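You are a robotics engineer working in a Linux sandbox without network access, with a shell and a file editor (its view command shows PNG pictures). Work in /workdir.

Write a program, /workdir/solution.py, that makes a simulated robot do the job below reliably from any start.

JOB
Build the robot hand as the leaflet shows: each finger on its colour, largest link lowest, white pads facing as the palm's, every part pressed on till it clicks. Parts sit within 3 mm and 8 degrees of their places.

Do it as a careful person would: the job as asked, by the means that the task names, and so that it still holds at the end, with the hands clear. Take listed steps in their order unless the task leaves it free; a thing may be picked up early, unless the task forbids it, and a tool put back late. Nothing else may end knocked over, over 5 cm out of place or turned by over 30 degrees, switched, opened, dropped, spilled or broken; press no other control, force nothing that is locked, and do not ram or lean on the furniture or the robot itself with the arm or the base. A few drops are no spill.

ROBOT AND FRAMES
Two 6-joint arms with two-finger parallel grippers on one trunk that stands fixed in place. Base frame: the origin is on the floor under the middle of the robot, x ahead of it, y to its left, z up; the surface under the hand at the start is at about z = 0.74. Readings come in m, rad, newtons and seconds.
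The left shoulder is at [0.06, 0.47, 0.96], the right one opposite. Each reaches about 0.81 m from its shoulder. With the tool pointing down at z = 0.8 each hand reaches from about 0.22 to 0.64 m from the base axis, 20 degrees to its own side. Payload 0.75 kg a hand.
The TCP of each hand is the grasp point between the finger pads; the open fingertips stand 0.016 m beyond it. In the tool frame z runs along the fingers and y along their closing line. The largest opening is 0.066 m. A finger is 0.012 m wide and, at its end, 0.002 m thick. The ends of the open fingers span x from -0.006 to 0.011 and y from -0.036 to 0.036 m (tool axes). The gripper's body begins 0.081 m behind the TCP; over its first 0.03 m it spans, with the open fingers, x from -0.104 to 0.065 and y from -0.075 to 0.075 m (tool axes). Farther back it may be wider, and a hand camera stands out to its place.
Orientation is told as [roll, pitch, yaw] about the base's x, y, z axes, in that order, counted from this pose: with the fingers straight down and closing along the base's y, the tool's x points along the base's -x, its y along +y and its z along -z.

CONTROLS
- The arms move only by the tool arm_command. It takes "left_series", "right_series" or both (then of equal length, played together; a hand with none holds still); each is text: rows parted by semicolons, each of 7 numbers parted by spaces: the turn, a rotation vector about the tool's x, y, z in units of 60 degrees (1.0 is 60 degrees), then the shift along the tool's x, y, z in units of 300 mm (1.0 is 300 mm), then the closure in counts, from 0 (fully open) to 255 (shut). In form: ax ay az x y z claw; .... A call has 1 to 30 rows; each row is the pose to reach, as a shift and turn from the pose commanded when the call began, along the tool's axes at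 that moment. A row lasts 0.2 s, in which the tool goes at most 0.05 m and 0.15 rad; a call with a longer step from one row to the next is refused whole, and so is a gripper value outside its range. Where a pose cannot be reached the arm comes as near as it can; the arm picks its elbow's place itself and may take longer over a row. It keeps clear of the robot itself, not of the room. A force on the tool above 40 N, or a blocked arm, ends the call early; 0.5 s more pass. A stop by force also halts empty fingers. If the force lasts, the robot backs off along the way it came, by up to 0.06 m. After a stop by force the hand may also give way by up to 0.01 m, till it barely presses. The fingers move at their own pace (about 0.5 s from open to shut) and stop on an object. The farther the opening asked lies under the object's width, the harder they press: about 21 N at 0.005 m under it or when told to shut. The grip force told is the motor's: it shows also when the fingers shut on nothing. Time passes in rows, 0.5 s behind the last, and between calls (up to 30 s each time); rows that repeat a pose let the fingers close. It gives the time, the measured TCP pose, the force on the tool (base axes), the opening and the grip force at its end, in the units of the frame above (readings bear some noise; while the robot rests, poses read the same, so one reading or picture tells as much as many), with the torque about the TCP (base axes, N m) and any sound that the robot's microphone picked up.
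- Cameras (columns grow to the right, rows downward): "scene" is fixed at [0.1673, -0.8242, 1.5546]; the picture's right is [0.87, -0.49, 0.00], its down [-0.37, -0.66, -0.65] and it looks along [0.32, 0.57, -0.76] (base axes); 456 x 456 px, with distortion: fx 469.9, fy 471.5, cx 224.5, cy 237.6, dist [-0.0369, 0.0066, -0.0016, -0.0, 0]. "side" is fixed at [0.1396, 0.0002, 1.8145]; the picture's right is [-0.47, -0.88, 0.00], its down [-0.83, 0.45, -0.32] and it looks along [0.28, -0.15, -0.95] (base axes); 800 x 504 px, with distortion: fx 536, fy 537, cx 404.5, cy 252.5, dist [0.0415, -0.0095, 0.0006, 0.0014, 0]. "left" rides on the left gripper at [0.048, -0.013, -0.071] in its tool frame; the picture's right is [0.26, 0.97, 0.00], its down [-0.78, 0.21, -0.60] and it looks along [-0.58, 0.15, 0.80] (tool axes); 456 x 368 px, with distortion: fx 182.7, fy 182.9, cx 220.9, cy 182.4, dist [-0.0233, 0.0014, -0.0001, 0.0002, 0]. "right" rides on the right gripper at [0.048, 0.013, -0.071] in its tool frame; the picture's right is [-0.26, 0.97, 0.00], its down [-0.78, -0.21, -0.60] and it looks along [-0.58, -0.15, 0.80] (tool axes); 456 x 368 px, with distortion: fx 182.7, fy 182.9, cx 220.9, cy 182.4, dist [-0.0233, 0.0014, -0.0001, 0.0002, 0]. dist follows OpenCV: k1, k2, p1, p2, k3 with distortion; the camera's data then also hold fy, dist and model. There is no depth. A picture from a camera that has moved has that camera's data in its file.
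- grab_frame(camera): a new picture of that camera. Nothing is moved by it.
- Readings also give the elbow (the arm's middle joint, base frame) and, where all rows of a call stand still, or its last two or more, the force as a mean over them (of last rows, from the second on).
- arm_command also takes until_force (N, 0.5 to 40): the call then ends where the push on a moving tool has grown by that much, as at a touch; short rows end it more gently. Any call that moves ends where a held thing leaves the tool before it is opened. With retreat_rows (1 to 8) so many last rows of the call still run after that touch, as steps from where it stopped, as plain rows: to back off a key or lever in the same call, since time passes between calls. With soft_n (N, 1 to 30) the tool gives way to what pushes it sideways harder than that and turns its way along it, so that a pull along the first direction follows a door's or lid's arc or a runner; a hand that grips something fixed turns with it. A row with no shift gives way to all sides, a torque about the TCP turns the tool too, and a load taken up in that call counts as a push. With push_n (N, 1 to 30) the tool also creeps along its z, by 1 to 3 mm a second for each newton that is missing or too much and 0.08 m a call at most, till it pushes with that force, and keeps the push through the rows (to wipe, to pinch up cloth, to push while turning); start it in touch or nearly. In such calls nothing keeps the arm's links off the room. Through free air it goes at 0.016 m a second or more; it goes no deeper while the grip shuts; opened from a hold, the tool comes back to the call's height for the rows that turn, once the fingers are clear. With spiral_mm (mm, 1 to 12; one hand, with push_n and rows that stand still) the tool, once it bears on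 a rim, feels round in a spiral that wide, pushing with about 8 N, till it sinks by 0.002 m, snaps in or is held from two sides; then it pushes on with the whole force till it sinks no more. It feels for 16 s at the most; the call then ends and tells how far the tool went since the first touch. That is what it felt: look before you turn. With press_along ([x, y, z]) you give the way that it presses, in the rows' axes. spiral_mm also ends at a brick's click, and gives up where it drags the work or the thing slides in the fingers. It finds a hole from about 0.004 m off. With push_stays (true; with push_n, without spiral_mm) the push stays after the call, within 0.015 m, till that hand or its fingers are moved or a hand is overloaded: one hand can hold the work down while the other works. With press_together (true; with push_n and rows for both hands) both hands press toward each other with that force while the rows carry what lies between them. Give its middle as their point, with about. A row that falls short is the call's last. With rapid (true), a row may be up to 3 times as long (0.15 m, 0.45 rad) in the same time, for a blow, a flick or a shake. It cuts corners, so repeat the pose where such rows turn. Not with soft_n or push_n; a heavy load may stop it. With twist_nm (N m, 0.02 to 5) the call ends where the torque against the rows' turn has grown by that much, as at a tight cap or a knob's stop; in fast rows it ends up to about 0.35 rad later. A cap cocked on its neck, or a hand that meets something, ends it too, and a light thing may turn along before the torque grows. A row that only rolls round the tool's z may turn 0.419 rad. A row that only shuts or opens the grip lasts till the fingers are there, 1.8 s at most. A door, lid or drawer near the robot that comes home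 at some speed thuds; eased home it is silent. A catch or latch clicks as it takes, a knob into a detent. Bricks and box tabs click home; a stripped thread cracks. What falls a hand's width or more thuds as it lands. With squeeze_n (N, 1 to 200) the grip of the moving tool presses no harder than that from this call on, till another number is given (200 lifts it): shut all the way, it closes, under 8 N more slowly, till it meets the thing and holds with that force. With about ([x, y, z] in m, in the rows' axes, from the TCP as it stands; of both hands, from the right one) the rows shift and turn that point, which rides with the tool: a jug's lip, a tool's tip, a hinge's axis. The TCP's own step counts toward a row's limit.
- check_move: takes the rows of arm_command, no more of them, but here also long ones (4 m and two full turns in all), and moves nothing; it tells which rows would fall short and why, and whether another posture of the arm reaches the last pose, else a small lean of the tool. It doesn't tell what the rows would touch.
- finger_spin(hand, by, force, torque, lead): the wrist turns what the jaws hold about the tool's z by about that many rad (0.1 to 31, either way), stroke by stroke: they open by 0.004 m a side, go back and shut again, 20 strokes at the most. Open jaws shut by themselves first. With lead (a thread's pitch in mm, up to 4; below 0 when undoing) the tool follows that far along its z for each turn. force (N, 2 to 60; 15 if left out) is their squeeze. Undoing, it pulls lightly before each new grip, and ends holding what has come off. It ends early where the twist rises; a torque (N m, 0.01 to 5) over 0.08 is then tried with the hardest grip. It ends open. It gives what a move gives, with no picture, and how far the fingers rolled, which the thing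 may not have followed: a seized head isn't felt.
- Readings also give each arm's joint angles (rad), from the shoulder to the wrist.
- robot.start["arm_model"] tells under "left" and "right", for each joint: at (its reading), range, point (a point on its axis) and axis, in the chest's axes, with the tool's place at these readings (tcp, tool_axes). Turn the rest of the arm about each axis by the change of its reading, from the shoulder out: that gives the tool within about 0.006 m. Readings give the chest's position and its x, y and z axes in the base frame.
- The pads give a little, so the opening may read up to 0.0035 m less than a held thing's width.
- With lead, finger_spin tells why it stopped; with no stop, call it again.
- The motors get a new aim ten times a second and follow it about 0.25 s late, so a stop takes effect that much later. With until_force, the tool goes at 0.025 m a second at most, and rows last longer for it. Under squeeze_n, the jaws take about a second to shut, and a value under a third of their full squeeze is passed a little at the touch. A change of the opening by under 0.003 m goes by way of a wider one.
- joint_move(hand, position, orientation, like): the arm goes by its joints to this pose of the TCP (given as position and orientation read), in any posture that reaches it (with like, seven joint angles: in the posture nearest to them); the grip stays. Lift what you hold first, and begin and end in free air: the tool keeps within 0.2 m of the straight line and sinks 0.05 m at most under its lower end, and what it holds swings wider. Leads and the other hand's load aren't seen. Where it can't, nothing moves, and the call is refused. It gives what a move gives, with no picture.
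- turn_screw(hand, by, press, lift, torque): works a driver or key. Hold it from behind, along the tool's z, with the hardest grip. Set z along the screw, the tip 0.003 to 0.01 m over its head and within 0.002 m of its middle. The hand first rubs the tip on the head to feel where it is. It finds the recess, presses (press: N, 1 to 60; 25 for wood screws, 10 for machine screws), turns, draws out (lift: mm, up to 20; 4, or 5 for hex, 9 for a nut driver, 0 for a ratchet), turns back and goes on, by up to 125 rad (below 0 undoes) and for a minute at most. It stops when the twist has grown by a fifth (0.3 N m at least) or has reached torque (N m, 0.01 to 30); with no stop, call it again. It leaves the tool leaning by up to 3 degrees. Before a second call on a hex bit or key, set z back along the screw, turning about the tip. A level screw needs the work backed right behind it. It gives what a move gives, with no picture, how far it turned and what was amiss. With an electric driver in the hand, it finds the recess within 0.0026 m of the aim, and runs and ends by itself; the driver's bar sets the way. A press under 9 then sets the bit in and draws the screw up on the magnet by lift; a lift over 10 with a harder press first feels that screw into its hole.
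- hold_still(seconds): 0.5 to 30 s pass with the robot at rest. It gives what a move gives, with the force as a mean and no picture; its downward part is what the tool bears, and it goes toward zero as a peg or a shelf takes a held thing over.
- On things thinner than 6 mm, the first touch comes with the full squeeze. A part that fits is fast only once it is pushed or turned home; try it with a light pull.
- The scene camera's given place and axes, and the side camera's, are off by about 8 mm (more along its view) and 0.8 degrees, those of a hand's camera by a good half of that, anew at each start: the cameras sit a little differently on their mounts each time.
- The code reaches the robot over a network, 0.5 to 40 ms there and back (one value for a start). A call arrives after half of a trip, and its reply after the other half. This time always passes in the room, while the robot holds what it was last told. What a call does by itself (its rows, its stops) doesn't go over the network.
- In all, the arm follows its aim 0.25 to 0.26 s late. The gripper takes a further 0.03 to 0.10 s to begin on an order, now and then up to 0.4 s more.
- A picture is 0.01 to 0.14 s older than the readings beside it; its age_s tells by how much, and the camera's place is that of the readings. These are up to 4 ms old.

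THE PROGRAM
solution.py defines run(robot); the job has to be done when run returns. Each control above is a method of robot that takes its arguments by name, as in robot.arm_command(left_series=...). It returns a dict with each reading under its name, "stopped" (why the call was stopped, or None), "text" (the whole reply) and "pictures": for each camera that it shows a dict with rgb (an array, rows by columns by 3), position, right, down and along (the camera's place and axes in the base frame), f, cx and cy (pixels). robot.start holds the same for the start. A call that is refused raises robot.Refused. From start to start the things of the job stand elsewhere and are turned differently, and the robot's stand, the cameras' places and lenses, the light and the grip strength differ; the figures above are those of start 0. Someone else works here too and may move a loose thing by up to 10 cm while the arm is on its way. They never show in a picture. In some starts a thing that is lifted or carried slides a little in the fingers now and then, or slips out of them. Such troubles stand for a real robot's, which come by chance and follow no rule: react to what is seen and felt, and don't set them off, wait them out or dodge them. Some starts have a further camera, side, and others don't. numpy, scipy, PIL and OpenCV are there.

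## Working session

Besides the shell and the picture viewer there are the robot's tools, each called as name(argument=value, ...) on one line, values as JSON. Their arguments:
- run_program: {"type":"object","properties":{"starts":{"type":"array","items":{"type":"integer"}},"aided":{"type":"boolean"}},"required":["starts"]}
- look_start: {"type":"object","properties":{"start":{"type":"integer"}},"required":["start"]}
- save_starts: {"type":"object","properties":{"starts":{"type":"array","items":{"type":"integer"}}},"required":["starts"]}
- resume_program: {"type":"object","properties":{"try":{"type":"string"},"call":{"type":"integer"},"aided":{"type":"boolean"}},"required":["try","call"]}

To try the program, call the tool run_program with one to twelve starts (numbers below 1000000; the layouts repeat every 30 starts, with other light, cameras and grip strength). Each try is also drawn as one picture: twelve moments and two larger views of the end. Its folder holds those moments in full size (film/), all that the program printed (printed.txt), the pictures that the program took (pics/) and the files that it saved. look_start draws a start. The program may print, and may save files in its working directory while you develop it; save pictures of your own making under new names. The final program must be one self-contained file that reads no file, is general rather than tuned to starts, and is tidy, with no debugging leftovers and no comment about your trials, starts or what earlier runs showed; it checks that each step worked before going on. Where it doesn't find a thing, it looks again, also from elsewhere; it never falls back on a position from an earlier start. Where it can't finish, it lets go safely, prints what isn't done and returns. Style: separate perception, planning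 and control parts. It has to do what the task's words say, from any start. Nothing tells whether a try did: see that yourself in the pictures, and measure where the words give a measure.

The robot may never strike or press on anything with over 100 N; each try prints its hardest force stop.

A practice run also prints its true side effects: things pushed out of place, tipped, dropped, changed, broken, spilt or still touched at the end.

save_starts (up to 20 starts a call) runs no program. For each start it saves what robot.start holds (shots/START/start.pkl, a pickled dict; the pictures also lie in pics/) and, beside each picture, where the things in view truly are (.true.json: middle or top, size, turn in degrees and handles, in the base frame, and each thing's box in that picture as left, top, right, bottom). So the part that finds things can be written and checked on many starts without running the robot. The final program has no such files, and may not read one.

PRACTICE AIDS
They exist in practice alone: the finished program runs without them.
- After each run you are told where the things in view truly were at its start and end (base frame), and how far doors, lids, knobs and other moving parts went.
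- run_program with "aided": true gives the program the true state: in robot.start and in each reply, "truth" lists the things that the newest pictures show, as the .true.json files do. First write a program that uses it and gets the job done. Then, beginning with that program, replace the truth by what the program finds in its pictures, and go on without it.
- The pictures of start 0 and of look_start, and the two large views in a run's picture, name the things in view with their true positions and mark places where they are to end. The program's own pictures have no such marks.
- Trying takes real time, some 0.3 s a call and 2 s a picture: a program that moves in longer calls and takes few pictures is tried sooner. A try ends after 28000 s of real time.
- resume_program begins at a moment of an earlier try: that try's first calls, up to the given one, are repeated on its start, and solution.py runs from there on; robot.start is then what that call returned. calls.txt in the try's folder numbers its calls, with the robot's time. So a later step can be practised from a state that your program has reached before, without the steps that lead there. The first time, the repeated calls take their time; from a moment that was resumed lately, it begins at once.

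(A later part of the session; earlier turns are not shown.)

```bash
cd /workdir; cat src/60_job.py
```

```text
# ======================================================================================================================
# The job
# ======================================================================================================================

PARKED = {side: backward(side, frame((0.33, y, 1.06), DOWN)) for side, y in zip(SIDES, (0.5, -0.5))}
STEPS_PER_LAYER, PROBES = 36, 5
RIM = PEG - 0.0005      # how high over its seat a part bears on the top of the peg
SURE_VOTES = 16
STRAIGHT, TOLERANCE = 0.0018, 0.003     # how far beside its place a fingertip is left, and how far it may be


class Impasse(Exception):
    """The job cannot be finished."""


class Job:
    def __init__(self, robot):
        self.arms = {side: Arm(robot, side) for side in SIDES}
        self.bench = None
        self.sightings = []
        self.setbacks = collections.Counter()
        self.jostled = False    # whether a finger may lean for having been pushed in vain

    # ---- Getting about -----------------------------------------------------------------------------------------------

    def obstacles(self):
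        return Obstacles(self.bench.bodies() if self.bench else [(unseen_shape(), np.eye(4))])

    def travel(self, arm, posture):
        load, arm.bias = (arm.part.shape, arm.held) if arm.part else None, arm.bias / 3
        arm.follow(route(arm.side, arm.joints, posture, max(arm.gap, arm.opening), self.obstacles(), load))

    def is_parked(self, arm):
        return np.abs(arm.joints - PARKED[arm.side]).max() < 0.2

    def park(self, arm):
        if not self.is_parked(arm):
            self.travel(arm, PARKED[arm.side])

    def go(self, arm, posture):
        """Takes the arm to a posture, with the other arm out of its way."""
        for other in self.arms.values():
            if other is not arm:
                self.park(other)
        self.travel(arm, posture)

    # ---- Looking -----------------------------------------------------------------------------------------------------

    def look_at(self, target, distances, slope=25 * DEGREE, bearing=None):
        """Brings a camera to see the target, at about this slope from the upright. Gives the arm, or None."""
        options = []
        for arm in self.arms.values():
            postures, eyes = viewpoints(arm.side, target, distances)
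            sights = unit(eyes - target)
            costs = (strain(postures) + 0.3 * np.abs(postures - arm.joints).max(1) + 0.3 * self.is_parked(arm)
                     + 2 * np.abs(np.arccos(sights[:, 2]) - slope) + 3 * length(eyes - target))
            if bearing is not None:
                costs -= 4 * np.abs(sights @ bearing)
            options += zip(costs, itertools.repeat(arm), postures, eyes)
        obstacles = self.obstacles()
        screens = [body for body in self.bench.bodies() if length(body[1][:3, 3] - target) > 0.04] if self.bench else []
        screens.append((trunk_shape(), np.eye(4)))
        for _, arm, posture, eye in sorted(options, key=lambda option: option[0])[:250]:
            hidden = cast(screens, eye, unit(target - eye)[None])[0][0] < length(target - eye) - 0.02
            if not hidden and obstacles.room(arm.side, posture, OPEN_GAP) > 0.025:
                arm.opening = OPEN_GAP
                self.go(arm, posture)
                return arm
        return None

    def observe(self, arm):
        view = arm.view()
        return view, self.bench.observe(view, arm.bodies)

    def shoot_palm(self, arm, shots):
        """Takes a picture for the survey. Gives the palm's pose if it shows the palm."""
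        picture = arm.picture()
        if arm.mount_share < 0.97:
            mount, share = find_eye(picture, arm.side, arm.gap)
            if share > arm.mount_share:
                arm.eye, arm.mount, arm.mount_share = mount, mount, share
        view = View(picture, arm.tool @ arm.eye)
        palm = find_palm(view, arm.jaws)
        shots.append((arm, arm.reading, view, palm is not None))
        if palm is not None:
            self.sightings.append(Sighting(arm.side, arm.reading, inverse(view.camera) @ palm, palm_shape().centre))
        return palm

    def circle_palm(self):
        """Finds the palm, and looks at it from many sides with both hands. Gives the shots."""
        shots = []
        for y, x in itertools.product((-0.05, 0.15, -0.25, 0.35, -0.45), (0.42, 0.32)):
            arm = self.look_at(np.array([x, y, TABLE + 0.06]), (0.3, 0.38))
            palm = self.shoot_palm(arm, shots) if arm else None
            if palm is not None:
                break
        else:
            raise Impasse("the palm is not to be seen")
        obstacles = self.obstacles()
        for arm in sorted(self.arms.values(), key=self.is_parked):
            postures, _ = viewpoints(arm.side, apply(palm, palm_shape().centre), (0.24, 0.32))
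            postures = postures[[obstacles.room(arm.side, posture, OPEN_GAP) > 0.025 for posture in postures]]
            for posture in spread_out(postures, 8):
                self.go(arm, posture)
                self.shoot_palm(arm, shots)
        return shots

    def survey(self):
        """Finds the cameras' mounts, the palm, the joints' zero errors, the leaflet and the parts."""
        def posed(arm, reading, view, _):
            tool = forward(arm.side, reading + arm.errors)
            view.camera = tool @ arm.eye
            return view, [(jaws_shape(round(OPEN_GAP * 1000)), tool)]

        for arm in self.arms.values():
            arm.synchronise()
        shots = self.circle_palm()
        palm, middle = self.calibrate(), palm_shape().centre
        for arm, reading, *rest in [shot for shot in shots if not shot[3]]:
            view, hand = posed(arm, reading, *rest)
            motion, share = find_assembly(view, [(palm_shape(), palm)], hand, apply(palm, middle), 0.012)
            if share > 0.6 and view.inside(view.project(apply(palm, middle))):
                self.sightings.append(Sighting(arm.side, reading, inverse(view.camera) @ motion @ palm, middle))
        palm = self.calibrate()
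        for aside in (-0.25, 0.25, 0, None):
            views = [posed(*shot) for shot in shots]
            masks = [(view, view.open_mask(hand + [(palm_shape(), palm)])) for view, hand in views]
            leaflet = find_leaflet(masks, palm)
            if leaflet is not None or aside is None:
                break
            arm = self.look_at(palm[:3, 3] + (0.2, aside, 0), (0.34, 0.42), 45 * DEGREE)
            if arm:
                self.shoot_palm(arm, shots)
        self.bench = Bench(palm, leaflet)
        for view, hand in views:
            self.bench.observe(view, hand)
        self.search(lambda: self.bench.complete(3), palm[:3, 3])
        note_bench(self, "survey")

    def calibrate(self):
        errors, eyes, palm = calibrate(self.sightings, {side: arm.mount for side, arm in self.arms.items()})
        for side, arm in self.arms.items():
            arm.errors, arm.eye = errors[side], eyes[side]
        if self.bench:
            self.bench.move_palm(palm)
        note_calibration(self, palm)
        return palm

    def search(self, found, near):
        """Looks at the places on the table that have not been sighted, the nearest first, till found() holds."""
        bench = self.bench
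        while not found() and not bench.sighted.all():
            cell = np.where(bench.sighted, np.inf, length(bench.cells - near)).argmin()
            bench.sighted[cell], place = True, bench.cells[cell]
            covered = min(shape.clearance(apply(inverse(pose), [place]))[0] for shape, pose in bench.fixtures) < 0.01
            arm = None if covered else self.look_at(place, (0.26, 0.34))
            if arm:
                self.observe(arm)

    def study(self, part):
        """Looks at a part slantwise from two sides, to tell for sure what it is and how it rests."""
        looks, bearing = [], part.pose[:3, 1 if part.upright else 2]
        for _ in range(2):
            arm = self.look_at(part.centre, (0.15, 0.19, 0.25), 45 * DEGREE, bearing)
            if arm is None:
                break
            view, mask = self.observe(arm)
            if part not in self.bench.loose:
                return
            looks.append((view, mask, [arm.jaws] + self.bench.bodies(but=part)))
            bearing = unit(np.cross(Z, view.eye - part.centre))
        if looks:
            identify(looks, part)
        part.doubtful, part.studied = False, True
        note("studied", str(part), 1000 * part.centre, part.upright, part.votes)

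    def look_in_hand(self, arm, view, others):
        """Finds how the part sits in the jaws now."""
        pose, share = find_in_hand(view, *arm.bodies, others, not arm.grasp.square)
        note_in_hand(arm, pose, share)
        if share > 0.4:
            arm.held = inverse(arm.tool) @ pose
        arm.grasp = grasp_in_hand(arm.grasp, arm.part.kind, arm.held)

    def look_at_seat(self, arm, seat):
        """Finds how the part sits in the jaws, and where its seat is: by all that is built, then by its support."""
        bench, view = self.bench, arm.view()
        offset, share = find_assembly(view, bench.assembly, arm.bodies, seat[:3, 3])
        note("assembly", share, 1000 * (offset @ seat - seat)[:3, 3], np.degrees(turn_of(offset[:3, :3])))
        if share > 0.7:
            point = apply(inverse(bench.palm), seat[:3, 3])
            self.sightings.append(Sighting(arm.side, arm.reading, inverse(view.camera) @ offset @ bench.palm, point))
        bodies = moved(bench.assembly, offset)
        self.look_in_hand(arm, view, bodies)
        below = [i for i, part in enumerate(bench.seated, 1) if length((part.pose - seat)[:2, 3]) < 0.02]
        if below:
            lean, share = best_fit(view, [bodies.pop(below[-1])], arm.bodies + bodies, shifts(0.005), 0.6,
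                                   shift=(0.003, 0.003, 0.0003), turn=(0.025, 0.025, 0.015), reach=6, pivot=seat[:3, 3])
            note("support", share, 1000 * (lean @ offset @ seat - offset @ seat)[:3, 3])
            offset = lean @ offset if share > 0.6 else offset
        return frame(apply(offset, seat[:3, 3]), turned(Z * turn_of(offset[:3, :3])[2]) @ seat[:3, :3])

    def inspect(self):
        """Looks at the hand slantwise from several sides. Gives, by colour, how far each finger's top is off."""
        bench, looks = self.bench, []
        fingers = {colour: [part.body for part in bench.finger(colour)] for colour in COLOURS if bench.finger(colour)}
        for bearing in (X + 1.3 * Y, X, X - 1.6 * Y):
            arm = self.look_at(apply(bench.palm, (0.025, 0, 0.15)), (0.2, 0.25, 0.3), 55 * DEGREE, unit(bearing))
            if arm:
                looks.append(list(find_leans(arm.view(), bench.assembly[0], list(fingers.values()), arm.bodies)))
        note_leans(fingers, looks)
        return {colour: joint_shift(its_looks) for colour, its_looks in zip(fingers, zip(*looks))}

    # ---- Handling a part ---------------------------------------------------------------------------------------------

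    def plan(self, part, colour, later=None, keep=None, held=None):
        def surcharge(grasp):
            return self.setbacks[grasp.way] + 0.2 * self.is_parked(self.arms[grasp.side]) - 0.6 * (grasp is keep)

        return plan(self.bench, part, seat_of(self.bench.palm, colour, part.kind), surcharge, held, later)

    def approach(self, part, colour, step, later):
        """Hovers over the part and plans anew from what the camera shows, till the plan holds. Gives it, or None."""
        name = str(part)
        for _ in range(4):
            arm = self.arms[step.grasp.side]
            posture = backward(arm.side, hovering(step.source @ step.grasp.tool))
            arm.opening = OPEN_GAP if self.obstacles().room(arm.side, posture, OPEN_GAP) > 0.008 else step.grasp.gap
            self.go(arm, posture)
            part.weight *= 0.3
            view, mask = self.observe(arm)
            if part not in self.bench.loose or str(part) != name:
                return None
            share = examine(view, mask, part, [arm.jaws] + self.bench.bodies(but=part))
            unsure = part.upright and part.kind is not FINGERTIP and part.votes[1:].max() > -SURE_VOTES
            if part.doubtful or not part.studied and (unsure or share < 0.5):
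                note("doubt", name, part.doubtful, unsure, share)
                self.study(part)
                return None
            if share < 0.3:
                self.setbacks[step.grasp.way] += 1
            else:
                part.weight = max(part.weight, 20 * share)
            step = self.plan(part, colour, later, keep=step.grasp)
            if step is None:
                return None
            off = inverse(arm.tool) @ hovering(step.source @ step.grasp.tool)
            near = step.grasp.side == arm.side and length(off[:3, 3]) < 0.025 and length(turn_of(off[:3, :3])) < 0.3
            if share >= 0.3 and near:
                return step
        return None

    def pick(self, arm, part, step):
        grip = step.source @ step.grasp.tool
        note_step(self, part, step)
        top = apply(part.pose, part.shape.corners)[:, 2].max() - apply(grip, PINCH)[2]
        arm.opening = step.grasp.gap
        arm.come_down(raised(grip, max(top - 0.006, 0.015)), 0.0025)
        arm.move(grip, GENTLE, free=False)
        note_state(arm, "grip", grip, PINCH)
        if arm.miss(grip)[2] > 0.006:
            raise Mishap("the jaws came down on something")
        arm.set_jaws(0)
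        if not step.grasp.width - 0.0035 < arm.gap < step.grasp.span + 0.002:
            raise Mishap("the jaws did not meet the part's width")
        self.bench.loose.remove(part)
        arm.part, arm.grasp, arm.held = part, step.grasp, inverse(arm.tool) @ step.source
        arm.held[1, 3] = inverse(step.grasp.tool)[1, 3]
        arm.move(raised(grip, HOVER))

    def let_go(self, arm, height):
        arm.relax()
        arm.part = None
        arm.set_jaws(arm.grasp.gap)
        arm.move(raised(arm.tool, height))

    def put_down(self, arm, spot):
        part, goal = arm.part, spot @ inverse(arm.held)
        self.bench.shunned.append(spot[:3, 3])
        arm.move(raised(goal, 0.01))
        arm.move(raised(goal, -0.002), GENTLE, free=False)
        note_state(arm, "down", goal, arm.held[:3, 3])
        if arm.miss(goal)[2] > 0.008:
            raise Mishap("the part does not come down on the table")
        self.bench.shunned.pop()
        part.pose = resting(part.kind, spot[:3, :3], apply(arm.tool @ arm.held, part.shape.centre))
        part.doubtful, part.studied = not part.upright, False
        self.bench.loose.append(part)
        self.let_go(arm, HOVER)

    def seat(self, arm, seat, seen):
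        """Feels for the peg round the place where the seat was seen, till the part clicks on. Whether it did."""
        part, grasp, tried, rim = arm.part, arm.grasp, [], None
        for _ in range(PROBES):
            goal, foot = seen @ inverse(arm.held), arm.held[:3, 3]
            if rim is not None:
                ray = unit(arm.tool[:3, :3] @ (arm.eye[:3, 3] - foot))
                rise = np.clip(apply(rim, foot)[2] - seen[2, 3] - RIM, -0.004, 0.004)
                aim = next_aim(seen[:3, 3] + rise * ray / max(ray[2], 0.7), [apply(tool, foot) for tool in tried])
                goal = frame(aim - seen[:3, 3]) @ goal
                note("retry", 1000 * rise, 1000 * (aim - seen[:3, 3]))
            if arm.press_on(goal):
                part.pose = seat
                self.bench.seated.append(part)
                self.let_go(arm, PEEP)
                return True
            rim = arm.tool
            tried.append(goal)
            arm.move(raised(goal, 0.022))
            seen = self.look_at_seat(arm, seat)
            if not arm.grasp.square or has_slid(grasp, arm.grasp):
                break
        arm.move(raised(arm.tool, PEEP))
        return False

    def deliver(self, arm, colour, step, later=None):
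        """Brings the held part to the step's target; to another, if it has slid, won't click or the spot is taken."""
        part = arm.part
        for _ in range(6):
            if step is None:
                break
            goal = step.target @ inverse(arm.held)
            self.go(arm, backward(arm.side, raised(goal, PEEP) if step.final else hovering(goal)))
            if step.final:
                seen = self.look_at_seat(arm, step.target)
                if not has_slid(step.grasp, arm.grasp):
                    if self.seat(arm, step.target, seen):
                        return
                    self.bench.misses.update([arm.side, arm.grasp.way])
                    arm.grasp.square, self.jostled = False, True
            else:
                view = arm.view()
                self.look_in_hand(arm, view, self.bench.bodies())
                self.bench.observe(view, arm.bodies)
                if not has_slid(step.grasp, arm.grasp) and self.obstacles().clearance(part.shape, step.target) > 0.015:
                    return self.put_down(arm, step.target)
            step = self.plan(part, colour, later, held=arm.grasp)
            note("replanned", step and (step.final, step.cost))
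        raise Mishap("there is no place for the held part")

    def carry(self, part, colour, step, later=None):
        """Takes the part one step further."""
        step = self.approach(part, colour, step, later)
        if step:
            arm = self.arms[step.grasp.side]
            try:
                self.pick(arm, part, step)
            except Mishap:
                self.setbacks[step.grasp.way] += 1
                part.doubtful = True
                raise
            self.deliver(arm, colour, step, later)

    def straighten(self, colour, shift):
        """Takes a finger whose top is off by this much, brings it upright and presses it down."""
        bench, top = self.bench, self.bench.finger(colour)[-1]
        finger = [part.body for part in bench.finger(colour)]
        rest = [body for body in bench.assembly if not any(body[1] is pose for _, pose in finger)]
        finger = moved(finger, leaning(finger, shift))
        others = Obstacles(rest + finger[:-1] + bench.bodies()[len(bench.assembly):])
        stances = Stances(square_grasps(top.kind), alike(top.kind, frame(shift) @ top.pose), others, PEEP)
        step = best_step(stances.charged(lambda grasp: self.setbacks[grasp.way]), stances)
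        if step is None:
            return
        arm, grip = self.arms[step.grasp.side], step.source @ step.grasp.tool
        note_step(self, top, step)
        self.setbacks[step.grasp.way] += 0.5
        arm.grasp, arm.opening = step.grasp, step.grasp.gap
        self.go(arm, backward(arm.side, raised(grip, PEEP)))
        offset, share = find_assembly(arm.view(), rest + finger, arm.bodies, top.centre)
        note("assembly", share, 1000 * (apply(offset, top.centre) - top.centre), 1000 * shift)
        grip = frame(apply(offset, top.centre) - top.centre) @ grip
        arm.come_down(grip, 0.0012)
        across = grip[:3, 1]
        goal = frame(across * (across @ (grip - arm.tool)[:3, 3]) - shift) @ arm.tool
        note_state(arm, "round", grip, PINCH)
        arm.set_jaws(0)
        if arm.gap > step.grasp.width - 0.0035:
            arm.press_at(goal)
        self.let_go(arm, PEEP)

    def recover(self):
        """After a mishap: frees the arms, and stands down the part that one may still hold."""
        for arm in self.arms.values():
            if arm.part and arm.gap < arm.grasp.width - 0.008:
                self.bench.lost_at[str(arm.part)], arm.part = arm.tool[:3, 3], None
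            if arm.part is None and arm.opening == 0:
                arm.opening = min(arm.gap + 2 * JAW_SPARE, OPEN_GAP) if arm.gap > 0.015 else OPEN_GAP / 2
            if not self.is_parked(arm):
                arm.set_jaws(arm.opening)
                arm.lift(0.04)
                arm.synchronise()
        if self.bench:
            self.bench.tumbled = True
        for arm in self.arms.values():
            if arm.part:
                arm.grasp = dataclasses.replace(arm.grasp, square=False)
                colour = self.bench.fingers_for(arm.part)[0]
                self.deliver(arm, colour, self.plan(arm.part, colour, held=arm.grasp))

    def attempt(self, task, *arguments):
        """Does a task; after a mishap, brings the arms back into a state from which work can go on."""
        for action in [functools.partial(task, *arguments)] + [self.recover] * 4:
            try:
                return action()
            except Mishap as mishap:
                note("MISHAP", mishap)
                last = mishap
        raise Impasse(last)

    # ---- The order of work -------------------------------------------------------------------------------------------

    def make_room(self):
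        """Moves away one part that the growing fingers would put out of reach. Whether there was none."""
        bench = self.bench
        for part in sorted(bench.wanted(), key=lambda part: -part.weight):
            if length(part.centre - bench.palm[:3, 3]) > 0.3:
                continue
            later, now = obstacles_at_turn_of(bench, part), Obstacles(bench.bodies(but=part))
            cost = taking_cost(part, later, square_grasps(part.kind))
            if cost > 2.5 and cost >= taking_cost(part, now, square_grasps(part.kind)) + 1:
                note("room", str(part), 1000 * part.centre, float(cost), float(part.weight))
                colour = bench.fingers_for(part)[0]
                step = self.plan(part, colour, later)
                if step:
                    self.carry(part, colour, step, later)
                    return False
                if not part.studied:
                    self.study(part)
                    return False
        return True

    def clear_round(self, part):
        """Moves away the nearest loose part that can be taken, if one is near. Whether one was."""
        bench = self.bench
        for other in sorted(bench.wanted(), key=lambda other: length(other.centre - part.centre)):
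            if other is not part and length(other.centre - part.centre) < 0.14:
                colour, later = bench.fingers_for(other)[0], Obstacles(bench.bodies(but=other))
                step = self.plan(other, colour, later)
                if step:
                    self.carry(other, colour, step, later)
                    return True
        return False

    def advance(self, kind):
        """Does the next thing for this layer."""
        bench = self.bench
        for colour in bench.open_seats(kind):
            steps = [(self.plan(part, colour), part) for part in bench.candidates(kind, colour)]
            steps = [(step, part) for step, part in steps if step]
            if steps:
                step, part = min(steps, key=lambda pair: pair[0].cost)
                return self.study(part) if part.doubtful else self.carry(part, colour, step)
            if not bench.candidates(kind, colour):
                return self.look_for(kind, colour)
        stuck = [part for part in bench.wanted() if part.kind is kind]
        for part in stuck:
            if not part.studied:
                return self.study(part)
        if not any(self.clear_round(part) for part in stuck):
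            min(stuck, key=lambda part: part.weight).hopeless = True

    def look_for(self, kind, colour):
        """Searches the table for a part that is missing; then has a closer look at all that might be it."""
        bench, name = self.bench, str(Part(kind, colour, None))
        bench.sighted[:], bench.tumbled = False, True
        self.search(lambda: bench.candidates(kind, colour), bench.lost_at.get(name, bench.palm[:3, 3]))
        for part in list(bench.loose):
            alike_in_colour = part.colour == (WHITE if kind is FINGERTIP else colour)
            if alike_in_colour and part in bench.loose and not bench.candidates(kind, colour):
                part.hopeless = False
                self.study(part)
        if not bench.candidates(kind, colour):
            self.setbacks[name] += 1
            if self.setbacks[name] > 1:
                raise Impasse(f"no {name} is to be found within reach")

    def build_layer(self, kind):
        for _ in range(STEPS_PER_LAYER // 3):
            if self.attempt(self.make_room):
                break
        for _ in range(STEPS_PER_LAYER):
            if self.bench.open_seats(kind):
                self.attempt(self.advance, kind)
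            if self.jostled and kind is not KNUCKLE:
                self.true_up()
        if self.bench.open_seats(kind):
            raise Impasse(f"not every {kind.name} would go on")
        self.calibrate()
        note_bench(self, kind.name)

    def true_up(self):
        """Checks the hand, and straightens the fingers that lean. Gives the colours of those that are still off."""
        self.jostled = False
        for rounds_left in (4, 3, 2, 1, 0):
            leans = self.attempt(self.inspect) or self.attempt(self.inspect) or {}
            off = [colour for colour in leans if length(leans[colour]) > (STRAIGHT if rounds_left else TOLERANCE)]
            if not off or not rounds_left:
                return off
            for colour in off:
                self.attempt(self.straighten, colour, leans[colour])

    def build(self):
        for _ in range(3):
            if self.bench is None:
                self.attempt(self.survey)
        if self.bench is None:
            raise Impasse("the arms are hindered in looking round")
        for kind in LAYERS:
            self.build_layer(kind)
        for colour in self.true_up():
            raise Impasse(f"the {COLOURS[colour]} finger leans")

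    def finish(self):
        """Leaves the hands empty and clear of the work."""
        for arm in sorted(self.arms.values(), key=lambda arm: arm.part is None):
            if arm.part:
                with contextlib.suppress(Mishap):
                    arm.lower_to_touch()
                with contextlib.suppress(Mishap):
                    self.let_go(arm, HOVER)
            for _ in range(2):
                with contextlib.suppress(Mishap, Impasse):
                    self.attempt(self.park, arm)

    def undone(self):
        """The parts that are not on the hand."""
        return [f"{COLOURS[colour]} {kind.name}" for kind in LAYERS
                for colour in (self.bench.open_seats(kind) if self.bench else COLOURS)]


def run(robot):
    job = Job(robot)
    try:
        job.build()
        print("The hand is built.")
    except Impasse as impasse:
        print(f"Not done: {impasse}. Parts that are not on the hand: {', '.join(job.undone()) or 'none'}.")
    job.finish()
```

```bash
cd /workdir; python build.py; cat src/30_perception.py
```

```text
2281 lines
# ======================================================================================================================
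# Perception
# ======================================================================================================================

CHROMA = np.array([[1, -0.5, -0.5], [-0.5, 1, -0.5], [-0.5, -0.5, 1], [0.5, 0.5, -1]], np.float32)
GAMMA = 1.5


class View:
    """A white-balanced picture with its camera.

    shares tells how much of each pixel is of each stuff. Edges are sought in the signals, which are about linear in
    the light: signal 0 is the brightness, signals 1 to 4 are the colours.
    """

    def __init__(self, picture, camera):
        self.camera = camera
        self.focal = np.array([picture["f"], picture.get("fy", picture["f"])])
        self.middle = np.array([picture["cx"], picture["cy"]])
        self.distortion = np.array(picture.get("dist", np.zeros(5)), float)
        image = picture["rgb"].astype(np.float32)
        plain = image[::3, ::3].reshape(-1, 3)
        plain = plain[(plain.min(1) > 45) & (plain.max(1) < 245)]
        image /= np.median(plain / plain.mean(1, keepdims=True), 0) * np.median(plain.mean(1))
        chroma = image @ CHROMA.T
        self.image, self.light, self.size = image, image.mean(2), np.array(image.shape[1::-1])
        self.signals = [image ** GAMMA @ weights for weights in (np.full(3, 1 / 3, np.float32), *CHROMA)]
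        strength = np.clip((chroma.max(2) / np.maximum(image.max(2), 0.25) - 0.22) / 0.2, 0, 1)
        self.shares = {colour: strength * (chroma.argmax(2) == colour - 1) for colour in COLOURS}
        self.shares[DARK] = (1 - strength) * np.clip((0.62 - self.light) / 0.25, 0, 1)
        self.shares[WHITE] = 1 - strength - self.shares[DARK]

    @property
    def eye(self):
        return self.camera[:3, 3]

    def project(self, points):
        """Pixels of points in the base frame; points behind or far beside the camera land outside the picture."""
        local = (points - self.eye) @ self.camera[:3, :3]
        depth = np.maximum(local[..., 2], np.maximum(length(local[..., :2]) / 2.2, 1e-9))
        x, y = local[..., 0] / depth, local[..., 1] / depth
        k1, k2, p1, p2, k3 = self.distortion
        r = x * x + y * y
        gain = 1 + r * (k1 + r * (k2 + r * k3))
        bent = [x * gain + 2 * p1 * x * y + p2 * (r + 2 * x * x), y * gain + p1 * (r + 2 * y * y) + 2 * p2 * x * y]
        return np.stack(bent, -1) * self.focal + self.middle

    def rays(self, pixels):
        matrix = np.array([[self.focal[0], 0, self.middle[0]], [0, self.focal[1], self.middle[1]], [0, 0, 1]])
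        flat = cv2.undistortPoints(np.asarray(pixels, float).reshape(-1, 1, 2), matrix, self.distortion).reshape(-1, 2)
        return unit(np.column_stack([flat, np.ones(len(flat))])) @ self.camera[:3, :3].T

    def inside(self, pixels, margin=1):
        return ((pixels >= margin) & (pixels <= self.size - 1 - margin)).all(-1)

    def at_height(self, rays, height):
        return self.eye + rays * ((height - self.eye[2]) / np.minimum(rays[..., 2:], -0.05))

    def open_mask(self, bodies):
        """1 where none of these bodies can hide a part on the table."""
        columns, rows = np.meshgrid(*[np.arange(1.5, n, 4) for n in self.size])
        rays = self.rays(np.dstack([columns, rows]))
        distance, stuff = cast(bodies, self.eye, rays)
        hides = (stuff == UNKNOWN) | (self.eye[2] + rays[:, 2] * np.minimum(distance, 9) > TABLE + 0.02) & (stuff > 0)
        mask = cv2.resize(1 - hides.reshape(rows.shape).astype(np.float32), None, fx=4, fy=4)
        return (mask[:self.size[1], :self.size[0]] > 0.9).astype(np.float32)


def sample(image, pixels, mode=cv2.INTER_LINEAR):
    """The image at a two-dimensional array of pixels; 0 outside."""
    return cv2.remap(image, pixels.astype(np.float32), None, mode)


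# ---- Fitting a model to the edges in a picture -----------------------------------------------------------------------

def outline(view, shape, pose):
    """Points about 2.5 pixels apart on the silhouette and sharp edges of a body, with the edges' directions."""
    front = shape.planes[:, :3] @ apply(inverse(pose), view.eye) + shape.planes[:, 3] > 0
    one, other = front[shape.faces].T
    sharp = shape.planes[shape.faces, :3].prod(1).sum(1) < 0.3
    edges = apply(pose, shape.edges[(one != other) | (one & other & sharp)])
    ends = view.project(edges)
    counts = np.clip(np.round(length(ends[:, 0] - ends[:, 1]) / 2.5), 1, 60).astype(int)
    edge = np.repeat(np.arange(len(edges)), counts)
    share = (np.arange(len(edge)) - np.repeat(np.cumsum(counts) - counts, counts) + 0.5) / counts[edge]
    direction = edges[edge, 1] - edges[edge, 0]
    return edges[edge, 0] + direction * share[:, None], direction


def expected_steps(stuff):
    """From the stuff met across each edge (six probes): the signal that steps there, the step's sign, and its worth."""
    before, after = stuff[:, 2], stuff[:, 3]
    signal, sign, worth = np.zeros(len(stuff), int), np.zeros(len(stuff)), np.zeros(len(stuff))
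    coloured = [(side >= RED) & (side <= YELLOW) for side in (before, after)]
    is_before, is_after = stuff == before[:, None], stuff == after[:, None]
    even_before, even_after = is_before[:, :3].all(1), is_after[:, 3:].all(1)
    grey = even_before & even_after & ~coloured[0] & ~coloured[1] & (before != after)
    worth[grey] = 0.6
    sign[grey] = ((before == DARK) * 1.0 - (after == DARK))[grey]
    fold = is_before.all(1) & coloured[0]
    signal[fold], worth[fold] = before[fold], 0.3
    ends = coloured[0] & even_before & ~is_before[:, 3:].any(1)
    signal[ends], sign[ends], worth[ends] = before[ends], -1, 1
    begins = coloured[1] & even_after & ~is_after[:, :3].any(1)
    signal[begins], sign[begins], worth[begins] = after[begins], 1, 1
    worth[((stuff == METAL) | (stuff == UNKNOWN)).any(1) & ~ends & ~begins] = 0
    return signal, sign, worth


def edge_slopes(view, lines, normals, signal, sign):
    """How steeply the picture steps, in the way that is expected, at each pixel of the lines across the edges.

    A colour in deep shade gives a faint signal, so a step in brightness adds to it where the colour's share ends.
    """
    def slopes(image, its):
        along = normals[its, None, ::-1] * (-1, 1)
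        profile = sum(sample(image, lines[its] + along * beside, cv2.INTER_CUBIC) for beside in (-0.8, 0, 0.8)) / 3
        return profile[:, 4:] + profile[:, 3:-1] - profile[:, 1:-3] - profile[:, :-4]

    slope = np.zeros((len(lines), lines.shape[1] - 4))
    for i in np.unique(signal):
        its = signal == i
        step, way = slopes(view.signals[i], its), sign[its, None]
        slope[its] = np.where(way == 0, np.abs(step), step * way)
        if i in COLOURS:
            before, after = (sample(view.shares[i], lines[its, 2:-2] + normals[its, None] * far) for far in (-2, 2))
            slope[its] += 0.3 * np.abs(slopes(view.signals[0], its)) * np.clip(way * (after - before), 0, 1)
    return slope


def match_edges(view, bodies, others, reach):
    """Searches across the bodies' visible edges. Gives points, normals, offsets in pixels, worths and firmness."""
    points, directions = (np.vstack(part) for part in zip(*[outline(view, *body) for body in bodies]))
    seen = view.inside(view.project(points), 4)
    sight = points[seen] - view.eye
    seen[seen] = cast(bodies + others, view.eye, unit(sight))[0] > length(sight) - 3e-4
    if seen.sum() < 8:
        return None
    points, pixels = points[seen], view.project(points[seen])
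    normals = unit(view.project(points + directions[seen] * 1e-3) - pixels + 1e-15)[:, ::-1] * (-1, 1)
    probes = pixels[:, None] + normals[:, None] * np.array([-2.4, -1.4, -0.3, 0.3, 1.4, 2.4])[:, None]
    signal, sign, worth = expected_steps(cast(bodies + others, view.eye, view.rays(probes))[1].reshape(-1, 6))
    steps = np.arange(-reach - 1.5, reach + 1.51, 0.5)
    slope = edge_slopes(view, pixels[:, None] + normals[:, None] * steps[:, None], normals, signal, sign)
    left, mid, right, steps = slope[:, :-2], slope[:, 1:-1], slope[:, 2:], steps[3:-3]
    peaks = mid * (mid >= left) * (mid > right)
    best = np.arange(len(points)), (peaks * np.exp(-0.5 * (steps / reach) ** 2)).argmax(1)
    bend = np.minimum(left[best] - 2 * mid[best] + right[best], -1e-9)
    offsets = steps[best[1]] + 0.25 * np.clip((left[best] - right[best]) / bend, -1, 1)
    return points, normals, offsets, worth, np.clip((peaks[best] - 0.03) / 0.1, 0, 1)


def fit(view, bodies, others, shift, turn, reach, axes=np.eye(3), pivot=None):
    """Moves the bodies as one till their edges meet the picture's; the other bodies only hide them.

    shift and turn tell how far off they may be along and about the axes, reach how many pixels that makes.
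    Gives the motion, and the share of the visible edges that are met.
    """
    pivot = apply(bodies[0][1], bodies[0][0].centre) if pivot is None else pivot
    both = np.kron(np.eye(2), axes)
    prior = both @ np.diag(np.concatenate([shift * np.ones(3), turn * np.ones(3)]) ** -2.0) @ both.T
    state, motion, share = np.zeros(6), np.eye(4), 0.0
    for reach in [r for r in (16, 12, 9, 6, 4, 3) if r <= reach] + [2, 2]:
        matches = match_edges(view, moved(bodies, motion), others, reach)
        if matches is None:
            return np.eye(4), 0.0
        points, normals, offsets, worth, firmness = matches
        pixels = view.project(points)
        gain = ((view.project(points + 1e-6 * np.eye(3)[:, None]) - pixels) * normals).sum(2).T / 1e-6
        jacobian = np.column_stack([gain, np.cross(points - pivot - state[:3], gain)])
        step = np.zeros(6)
        for scale in reach / np.array([2, 3, 5, 5]):
            weights = worth * firmness / (1 + ((offsets - jacobian @ step) / scale) ** 2) ** 2 / (2 * scale) ** 2
            step = np.linalg.solve(jacobian.T @ (jacobian * weights[:, None]) + prior,
                                   jacobian.T @ (weights * offsets) - prior @ state)
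        state += step
        motion = frame(pivot + state[:3], turned(state[3:])) @ frame(-pivot)
        share = (worth * firmness * (np.abs(offsets - jacobian @ step) < 1)).sum() / max(worth.sum(), 8)
    return motion, share


def best_fit(view, bodies, others, guesses, enough, **spread):
    """Fits from one guess (a motion) after the other till one is good enough. Gives the best."""
    best = np.eye(4), -1.0
    for guess in guesses:
        motion, share = fit(view, moved(bodies, guess), others, **spread)
        if share > best[1] + 0.05:
            best = motion @ guess, share
        if share >= enough:
            break
    return best


def shifts(distance):
    """Guesses for a body that stands where it is believed to, or this far beside."""
    return [frame(distance * way) for way in (0 * Z, X, -X, Y, -Y)]


def find_eye(picture, side, gap):
    """The hand camera's true pose in the tool frame, from the jaws in its picture, and how well they were met."""
    view = View(picture, nominal_eye(side))
    motion, share = best_fit(view, [(jaws_shape(round(gap * 1000, 1), DARK), np.eye(4))], [], shifts(0.004), 1.0,
                             shift=0.005, turn=0.004, reach=12)
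    return inverse(motion) @ view.camera, share


# ---- The palm and the leaflet ----------------------------------------------------------------------------------------

def socket_rows(view):
    """Pixels of four spots that lie like the palm's red, green, blue and yellow patches, the likeliest first."""
    patches = np.array(list(SOCKETS.values())) / 1000
    spots = []
    for colour, height in zip(SOCKETS, patches[:, 1]):
        _, _, sizes, pixels = cv2.connectedComponentsWithStats((view.shares[colour] > 0.5).astype(np.uint8))
        pixels = pixels[1:][sizes[1:, cv2.CC_STAT_AREA] > 25]
        if not len(pixels):
            return []
        spots.append(list(zip(pixels, view.at_height(view.rays(pixels), TABLE + height)[:, :2])))
    rows = []
    for red, green, blue in itertools.product(*spots[:3]):
        span = (blue[1] - red[1]) / (patches[2, 0] - patches[0, 0])
        bend = length((red[1] + blue[1]) / 2 - green[1])
        if 0.7 < length(span) < 1.4 and bend < 0.012:
            yellow = min(spots[3], key=lambda spot: length(green[1] + span * patches[3, 0] - spot[1]))
            miss = length(green[1] + span * patches[3, 0] - yellow[1])
            if miss < 0.035:
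                pose = frame((*green[1], TABLE), turned(Z * heading(span)))
                rows.append((bend + miss / 3, pose, np.array([red[0], green[0], blue[0], yellow[0]])))
    return [row[1:] for row in sorted(rows, key=lambda row: row[0])]


def find_palm(view, jaws):
    """The bare palm's pose as this camera has it, be the camera some degrees off; or None."""
    patches = np.array([(x, 0, z) for x, z in SOCKETS.values()]) / 1000
    best, best_share = None, 0.55
    for guess, pixels in socket_rows(view)[:4]:
        def posed(x):
            return guess @ frame(x[:3], turned(x[3:]))

        def misses(x):
            return np.concatenate([(view.project(apply(posed(x), patches)) - pixels).ravel() / 2, x[3:5] / 0.05])

        pose = posed(least_squares(misses, np.zeros(6)).x)
        motion, share = fit(view, [(palm_shape(), pose)], [jaws], shift=0.015, turn=0.08, reach=9)
        if share > best_share:
            best, best_share = motion @ pose, share
    return best


def find_assembly(view, assembly, hand, point, distance=0.007):
    """The motion that takes the palm and its parts to where this view has them, and the share of their edges met."""
    return best_fit(view, assembly, hand, shifts(distance), 0.85, shift=distance, turn=2 * distance, reach=9,
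                    pivot=point)


def top_of(finger):
    """The middle of the top part of a finger, which is a list of bodies from the lowest up."""
    return apply(finger[-1][1], finger[-1][0].centre)


def leaning(finger, shift):
    """The motion that tilts a finger about its socket, so that its top part shifts by this much."""
    socket = finger[0][1][:3, 3]
    return turned_about(socket, np.cross(Z, shift) / (top_of(finger) - socket)[2])


def find_leans(view, palm, fingers, hand):
    """For each finger: the line of sight to its top, that top's shift beside all the rest, and the evidence for it."""
    whole, _ = find_assembly(view, sum(fingers, [palm]), hand, fingers[0][0][1][:3, 3])
    for finger in fingers:
        rest, top = sum([other for other in fingers if other is not finger], [palm]), top_of(finger)
        offset = fit(view, moved(rest, whole), hand + moved(finger, whole), shift=0.002, turn=0.008, reach=3)[0] @ whole
        finger, others = moved(finger, offset), hand + moved(rest, offset)
        socket = finger[0][1][:3, 3]
        lean, _ = best_fit(view, finger, others, [leaning(finger, guess[:3, 3]) for guess in shifts(0.01)], 0.55,
                           shift=0.0005, turn=(0.04, 0.04, 0.005), reach=6, pivot=socket)
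< truncated lines 278-302 >
...rast(places, turn, width):
        pairs = np.vstack([rim + inward * width, rim - inward * width]) @ turned(Z * turn).T
        total = np.zeros(len(places))
        for view, image in images:
            inner, outer = np.split(sample(image, view.project(places[:, None] + pairs)), 2, axis=1)
            step = np.clip((inner - outer) / (outer + 1e-6), -0.1, 0.25)
            total += (step * (outer > 0.6) * (inner > 0.3)).sum(1)
        return total

    place, turn, score = palm[:3, 3] + 0.25 * X, 0.0, 0.0
    for width, xs, ys, turns in ((0.014, 0.18, 0.45, 0.45), (0.007, 0.02, 0.03, 0.06), (0.004, 0.008, 0.012, 0.025)):
        places = np.mgrid[-xs:xs:width, -ys:ys:1.5 * width, 0:1].reshape(3, -1).T + place
        scores = [(contrast(places, a, width), a) for a in turn + np.arange(-turns, turns + 1e-6, width * 4)]
        score, turn = max(scores, key=lambda pair: pair[0].max())
        place = places[score.argmax()]
    return frame(place, turned(Z * turn)) if score.max() > 4 else None


# ---- Loose parts -----------------------------------------------------------------------------------------------------

CELL, TEMPLATE_CELLS, SHIFT_CELLS = 0.002, 19, 7
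TURN_STEPS, SLOPE_STEP, RANGE_STEP = 24, 7.5 * DEGREE, 0.35
SIGHT_HEIGHT, SIGHT_RANGE, LYING_ODDS = 0.02, 0.56, 0.92
PAINTS = {RED: (1.03, 0.35, 0.3), GREEN: (0.28, 0.74, 0.35), BLUE: (0.33, 0.57, 1.08), YELLOW: (1.27, 1.03, 0.22)}
# Paint and grey of each stuff, on a flank and on top; the table's grey is 1.
SHADES = {RED: ((0.53, 0.07), (0.9, 0.12)), DARK: ((0.02, 0.27), (0.04, 0.36)), WHITE: ((0, 0.74), (0.05, 1.0)),
          METAL: ((0.22, 0.45), (0, 1.3))}


def window(eye, point, cells):
    """A square of points round this one, four to a cell, that faces the eye and stands upright in its sight."""
    along = unit(point - eye)
    across = unit(np.cross(along, Z) - 1e-9 * Y)
    steps = (np.arange(4 * cells + 2) - 2 * cells - 0.5) * CELL / 2
    return point + steps[None, :, None] * across + steps[:, None, None] * np.cross(along, across)


def to_cells(image):
    return cv2.resize(image.astype(np.float32), None, fx=0.5, fy=0.5, interpolation=cv2.INTER_AREA)


def drawn(kind, pose, eye, points):
    """How a part would look in a window. For each point: paint, grey less the table's, and nearness to the part."""
    shape, rays = part_shape(kind, RED), unit(points - eye).reshape(-1, 3)
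    centre = apply(pose, shape.centre)
    depth, stuff = shape.cast(pose, eye, rays)
    look = np.zeros((len(rays), 3), np.float32)
    if centre[2] < TABLE + 0.035:
        ground = eye + rays * (TABLE - eye[2]) / np.minimum(rays[:, 2:], -0.05)
        look[:, 1] = -0.38 * np.exp(-(length((ground - centre)[:, :2]) / (kind.width / 1000)) ** 2)
    hit = stuff > 0
    surface = eye + rays[hit] * depth[hit, None]
    up = shape.normals(apply(inverse(pose), surface)) @ pose[2, :3]
    if kind is FINGERTIP:
        look[hit, 1] = 0.4 * up + 24 * (surface[:, 2] - centre[2]) - 0.24
    else:
        shades = np.array([SHADES.get(made_of, SHADES[RED]) for made_of in range(UNKNOWN)])
        flank, top = shades[stuff[hit]].swapaxes(0, 1)
        look[hit, :2] = flank + up[:, None] * (top - flank) - (0, 1)
    look[hit, 2] = 1
    look = look.reshape(points.shape)
    look[..., 2] = cv2.dilate(look[..., 2], cv2.getStructuringElement(cv2.MORPH_ELLIPSE, (19, 19)))
    return cv2.GaussianBlur(look, (0, 0), 4 * length(centre - eye))


def seen(view, mask, colour, points):
    """What the picture has in a window. For each point: paint, grey less the table's, and how much it counts."""
    pixels = view.project(points).astype(np.float32)
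    image, weight = sample(view.image, pixels, cv2.INTER_CUBIC), sample(mask, pixels)
    foreign = sum(sample(view.shares[other], pixels) for other in COLOURS if other != colour)
    plain = weight * sample(view.shares[WHITE], pixels) > 0.8
    image /= np.percentile(image[plain].mean(1), 65) if plain.sum() > 200 else 1
    if colour == WHITE:
        return np.dstack([0.6 * foreign, (image.mean(2) - 1) * (1 - foreign), weight])
    amounts = image @ np.linalg.pinv([PAINTS[colour], np.ones(3)]) - (0, 1)
    return np.dstack([amounts * (1 - foreign[..., None]), weight * (1 - 0.7 * foreign)])


def explained(evidence, look):
    """By how much a look brings down the squared error of the evidence."""
    return (evidence[..., 2:] * look[..., :2] * (2 * evidence[..., :2] - look[..., :2])).sum()


def likeness(evidence, look):
    """How alike evidence and look are round the part, a slope of the light apart: 1 at best."""
    root = np.sqrt(evidence[..., 2] * look[..., 2]).reshape(-1, 1)
    slopes = np.column_stack([np.ones(len(root)), np.indices(look.shape[:2]).reshape(2, -1).T]) * root
    both = np.dstack([evidence[..., :2], look[..., :2]]).reshape(-1, 4) * root
    found, due = np.split(both - slopes @ np.linalg.lstsq(slopes, both, rcond=None)[0], 2, axis=1)
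    spread = max(np.sqrt((found ** 2).sum() * (due ** 2).sum()), 0.7 * (due ** 2).sum(), 1e-9)
    return (found * due).sum() / spread * np.sqrt((root ** 2).sum() / look[..., 2].sum())


@functools.cache
def templates(kind, rest, slope_step, range_step):
    """A resting part as drawn for each turn step, seen along x and downward at this slope and range."""
    along = np.sin(slope_step * SLOPE_STEP) * X - np.cos(slope_step * SLOPE_STEP) * Z
    point = Z * (TABLE + SIGHT_HEIGHT)
    eye = point - along * np.exp(range_step * RANGE_STEP)
    looks = []
    for step in range(1 if kind is FINGERTIP and rest == 0 else TURN_STEPS):
        rotation = turned(Z * step * 2 * np.pi / TURN_STEPS) @ RESTS[rest]
        height = apply(resting(kind, rotation, point), part_shape(kind, RED).centre)[2]
        pose = resting(kind, rotation, point + along * (height - point[2]) / along[2])
        looks.append(to_cells(drawn(kind, pose, eye, window(eye, point, TEMPLATE_CELLS))))
    return np.array(looks, np.float16).reshape(len(looks), -1, 3)


def seeds(view, mask):
    """Places on the table where a colour, or a white spot, stands out, as (colour, point) pairs."""
    cell = 0.004
    steps = np.arange(-SIGHT_RANGE, SIGHT_RANGE, cell, dtype=np.float32)
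    points = np.dstack([*np.meshgrid(steps + view.eye[0], steps + view.eye[1]),
                        np.full((len(steps),) * 2, TABLE + SIGHT_HEIGHT)])
    pixels, sight = view.project(points).astype(np.float32), points - view.eye
    distance = length(sight)
    usable = (sample(mask, pixels) > 0.9) & (distance < SIGHT_RANGE) & (sight[..., 2] < -0.4 * distance)

    def blurred(image, width):
        return cv2.GaussianBlur(image, (0, 0), width / cell)

    maps = {colour: blurred(sample(view.shares[colour] * mask, pixels), 0.009) - 0.15 for colour in COLOURS}
    light = sample(view.light, pixels)
    grey = usable * sample(view.shares[WHITE], pixels) + 1e-6
    around = blurred(light * grey, 0.018) / blurred(grey, 0.018)
    maps[WHITE] = blurred(grey * (light / (around + 1e-6) - 1), 0.005) - 0.06
    return [(colour, point) for colour, peaks in maps.items()
            for point in points[usable & (peaks > 0) & (peaks == cv2.dilate(peaks, np.ones((5, 5))))]]


def rests_of(colour):
    return range(2 if colour == WHITE else len(RESTS))


def recognise(view, mask, colour, point, rests):
    """The part that best explains the picture near the point, and how much it explains."""
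    cells = to_cells(seen(view, mask, colour, window(view.eye, point, TEMPLATE_CELLS + SHIFT_CELLS)))
    size = 2 * TEMPLATE_CELLS + 1
    shifted = np.lib.stride_tricks.sliding_window_view(cells, (size, size), (0, 1))
    shifted = np.moveaxis(shifted, 2, 0).reshape(3, -1, size * size)
    paint, grey = shifted[:2] * shifted[2]
    sight = point - view.eye
    slope, distance = round(np.arccos(-unit(sight)[2]) / SLOPE_STEP), round(np.log(length(sight)) / RANGE_STEP)
    found = []
    for kind in [FINGERTIP] if colour == WHITE else LINKS:
        for rest in rests:
            looks = templates(kind, rest, slope, distance).astype(np.float32)
            its_paint, its_grey = looks[..., :2].T.copy()
            gains = 2 * (paint @ its_paint + grey @ its_grey) - shifted[2] @ (its_paint ** 2 + its_grey ** 2)
            gains *= 1 if rest == 0 else LYING_ODDS
            shift, step = np.unravel_index(gains.argmax(), gains.shape)
            found.append((gains.max(), kind, rest, shift, step, looks[step], gains.max(0)))
    gain, kind, rest, shift, step, look, by_turn = max(found, key=lambda match: match[0])
    rotation = turned(Z * (heading(sight) + step * 2 * np.pi / TURN_STEPS)) @ RESTS[rest]
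    height = apply(resting(kind, rotation, point), part_shape(kind, RED).centre)[2]
    aim = to_cells(window(view.eye, point, SHIFT_CELLS)).reshape(-1, 3)[shift]
    part = Part(kind, colour, resting(kind, rotation, view.at_height(unit(aim - view.eye), height)))
    part.weight = likeness(*[cells.reshape(size, size, 3) for cells in (shifted[:, shift].T, look)])
    if kind is not FINGERTIP and rest == 0:
        part.votes = np.roll(by_turn, 1 - step).reshape(4, -1)[:, :3].max(1) - gain
    return gain, part


def free_share(view, mask, part):
    return sample(mask, view.project(apply(part.pose, part.shape.corners))[None]).mean()


def find_parts(view, mask, places, lying_within):
    """The loose parts that the view shows at these seeds. Their weights tell how good a look it gives of them."""
    matches = [recognise(view, mask, colour, point, [0]) for colour, point in places]
    for i, (colour, point) in enumerate(places):
        if matches[i][1].weight < 0.88 and length(point - view.eye) < lying_within:
            matches[i] = recognise(view, mask, colour, point, rests_of(colour))
    parts = []
    for _, part in sorted(matches, key=lambda match: -match[0]):
        if part.weight > 0.68 and all(length((part.centre - other.centre)[:2]) > 0.022 for other in parts):
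            parts.append(part)
    for part in parts:
        part.weight = part.weight ** 4 * (0.1 + free_share(view, mask, part) ** 6) / length(part.centre - view.eye) ** 2
        part.votes *= min(part.weight / 20, 1)
    return parts


def is_gone(view, mask, part):
    """Whether the view shows nothing like the part where it should be."""
    points = window(view.eye, part.centre, TEMPLATE_CELLS)
    return likeness(seen(view, mask, part.colour, points), drawn(part.kind, part.pose, view.eye, points)) < 0.35


def quarter_turned(pose, quarters):
    return pose @ frame(rotation=turned(Z * quarters * np.pi / 2))


def fit_resting(view, shape, pose, others, guesses=(np.eye(4),)):
    """Fits a part on the table from near by. Gives its pose and the share of its edges that are met."""
    motion, share = best_fit(view, [(shape, pose)], others, guesses, 0.6, shift=(0.004, 0.004, 0.002),
                             turn=(0.005, 0.005, 0.12), reach=4)
    return motion @ pose, share


def weigh(view, mask, part, options):
    """How much of the picture round a part each option explains; an option is a kind and a pose."""
    points = window(view.eye, part.centre, TEMPLATE_CELLS + 3)
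    evidence = seen(view, mask, part.colour, points)
    return np.array([explained(evidence, drawn(kind, pose, view.eye, points)) / 4 for kind, pose in options])


def examine(view, mask, part, others):
    """Fits a part from near by, in the quarter turn that all looks so far speak for. Gives the share of edges met."""
    fits = [fit_resting(view, part.shape, part.pose, others, shifts(0.005))]
    if part.upright and part.kind is not FINGERTIP:
        fits += [fit_resting(view, part.shape, quarter_turned(fits[0][0], turn), others) for turn in (1, 2, 3)]
        gains = weigh(view, mask, part, [(part.kind, pose) for pose, _ in fits])
        note("examine", str(part), part.votes, gains - gains.max(), np.array([100 * f[1] for f in fits]))
        votes = np.maximum(part.votes, -50) + np.maximum(gains - gains.max(), -40)
        fits, part.votes = fits[votes.argmax():], np.roll(votes - votes.max(), -votes.argmax())
    part.pose, share = fits[0]
    return share


def identify(looks, part):
    """Settles what a part is and how it rests, from close looks: (view, open mask, other bodies) triples."""
    options = [part] + [recognise(view, mask, part.colour, part.centre, [rest])[1]
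                        for view, mask, _ in looks for rest in rests_of(part.colour)]
    gains, shares = np.zeros((2, len(options)))
    for view, mask, others in looks:
        poses, its_shares = zip(*[fit_resting(view, *option.body, others, shifts(0.004)) for option in options])
        fits = [(option.kind, pose) for option, pose in zip(options, poses)]
        gains, shares = gains + weigh(view, mask, part, fits), shares + its_shares
    note("identify", [o.kind.name[:2] for o in options], gains, 50 * shares)
    part.kind, part.pose = fits[(gains * shares ** (2 if part.kind is FINGERTIP else 1)).argmax()]
    part.votes, part.doubtful, part.studied = np.zeros(4), False, True
    for view, mask, others in looks:
        examine(view, mask, part, others)


# ---- The part in the hand --------------------------------------------------------------------------------------------

SHRINK = 0.001      # so much farther off than it is does a held link seem, for its rounded edges


def slides(tool, pose):
    """Ways in which a held part may have shifted since it had this pose, the smallest first."""
    pinch, (x, y, z) = apply(tool, PINCH), tool[:3, :3].T
    face = max([*pose[:3, :3].T, *-pose[:3, :3].T], key=lambda normal: normal @ y)
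    squared = turned_about(pinch, np.cross(face, y))
    down = unit(y[2] * y - Z + 1e-6 * z)
    ways = sorted(itertools.product((0, 1, -1), (0, 1, -1, 2, 3)), key=length)
    return [np.eye(4)] + [frame(0.006 * (aside * np.cross(down, y) + sunk * down)) @ squared for aside, sunk in ways]


def find_in_hand(view, jaws, body, others, askew):
    """The pose of the part between the jaws, and the share of its edges that are met.

    A swing about the closing line shows but faintly, so it is believed only if it meets clearly more edges.
    """
    def fitted(guesses, swing):
        return best_fit(view, [body], [jaws] + others, guesses, 0.75, shift=(0.003, 0.0007, 0.003),
                        turn=(wobble, swing, wobble), reach=6, axes=tool[:3, :3], pivot=apply(tool, PINCH))

    (shape, pose), tool, wobble = body, jaws[1], 0.1 if askew else 0.02
    motion, share = unswung, _ = fitted(slides(tool, pose), 0.03)
    for swing in (0, 0.25, -0.25, 0.5, -0.5):
        if share < 0.9:
            guess = turned_about(apply(unswung @ pose, shape.centre), swing * tool[:3, 1]) @ unswung
            swung, its_share = fitted([fitted([guess], 0.3)[0]], 0.3)
            if its_share > share + (0.1 if motion is unswung else 0.02):
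                motion, share = swung, its_share
    shrink = SHRINK if shape.stuff[0] in COLOURS else 0
    return frame(shrink * unit(view.eye - apply(pose, shape.centre))) @ motion @ pose, share
```

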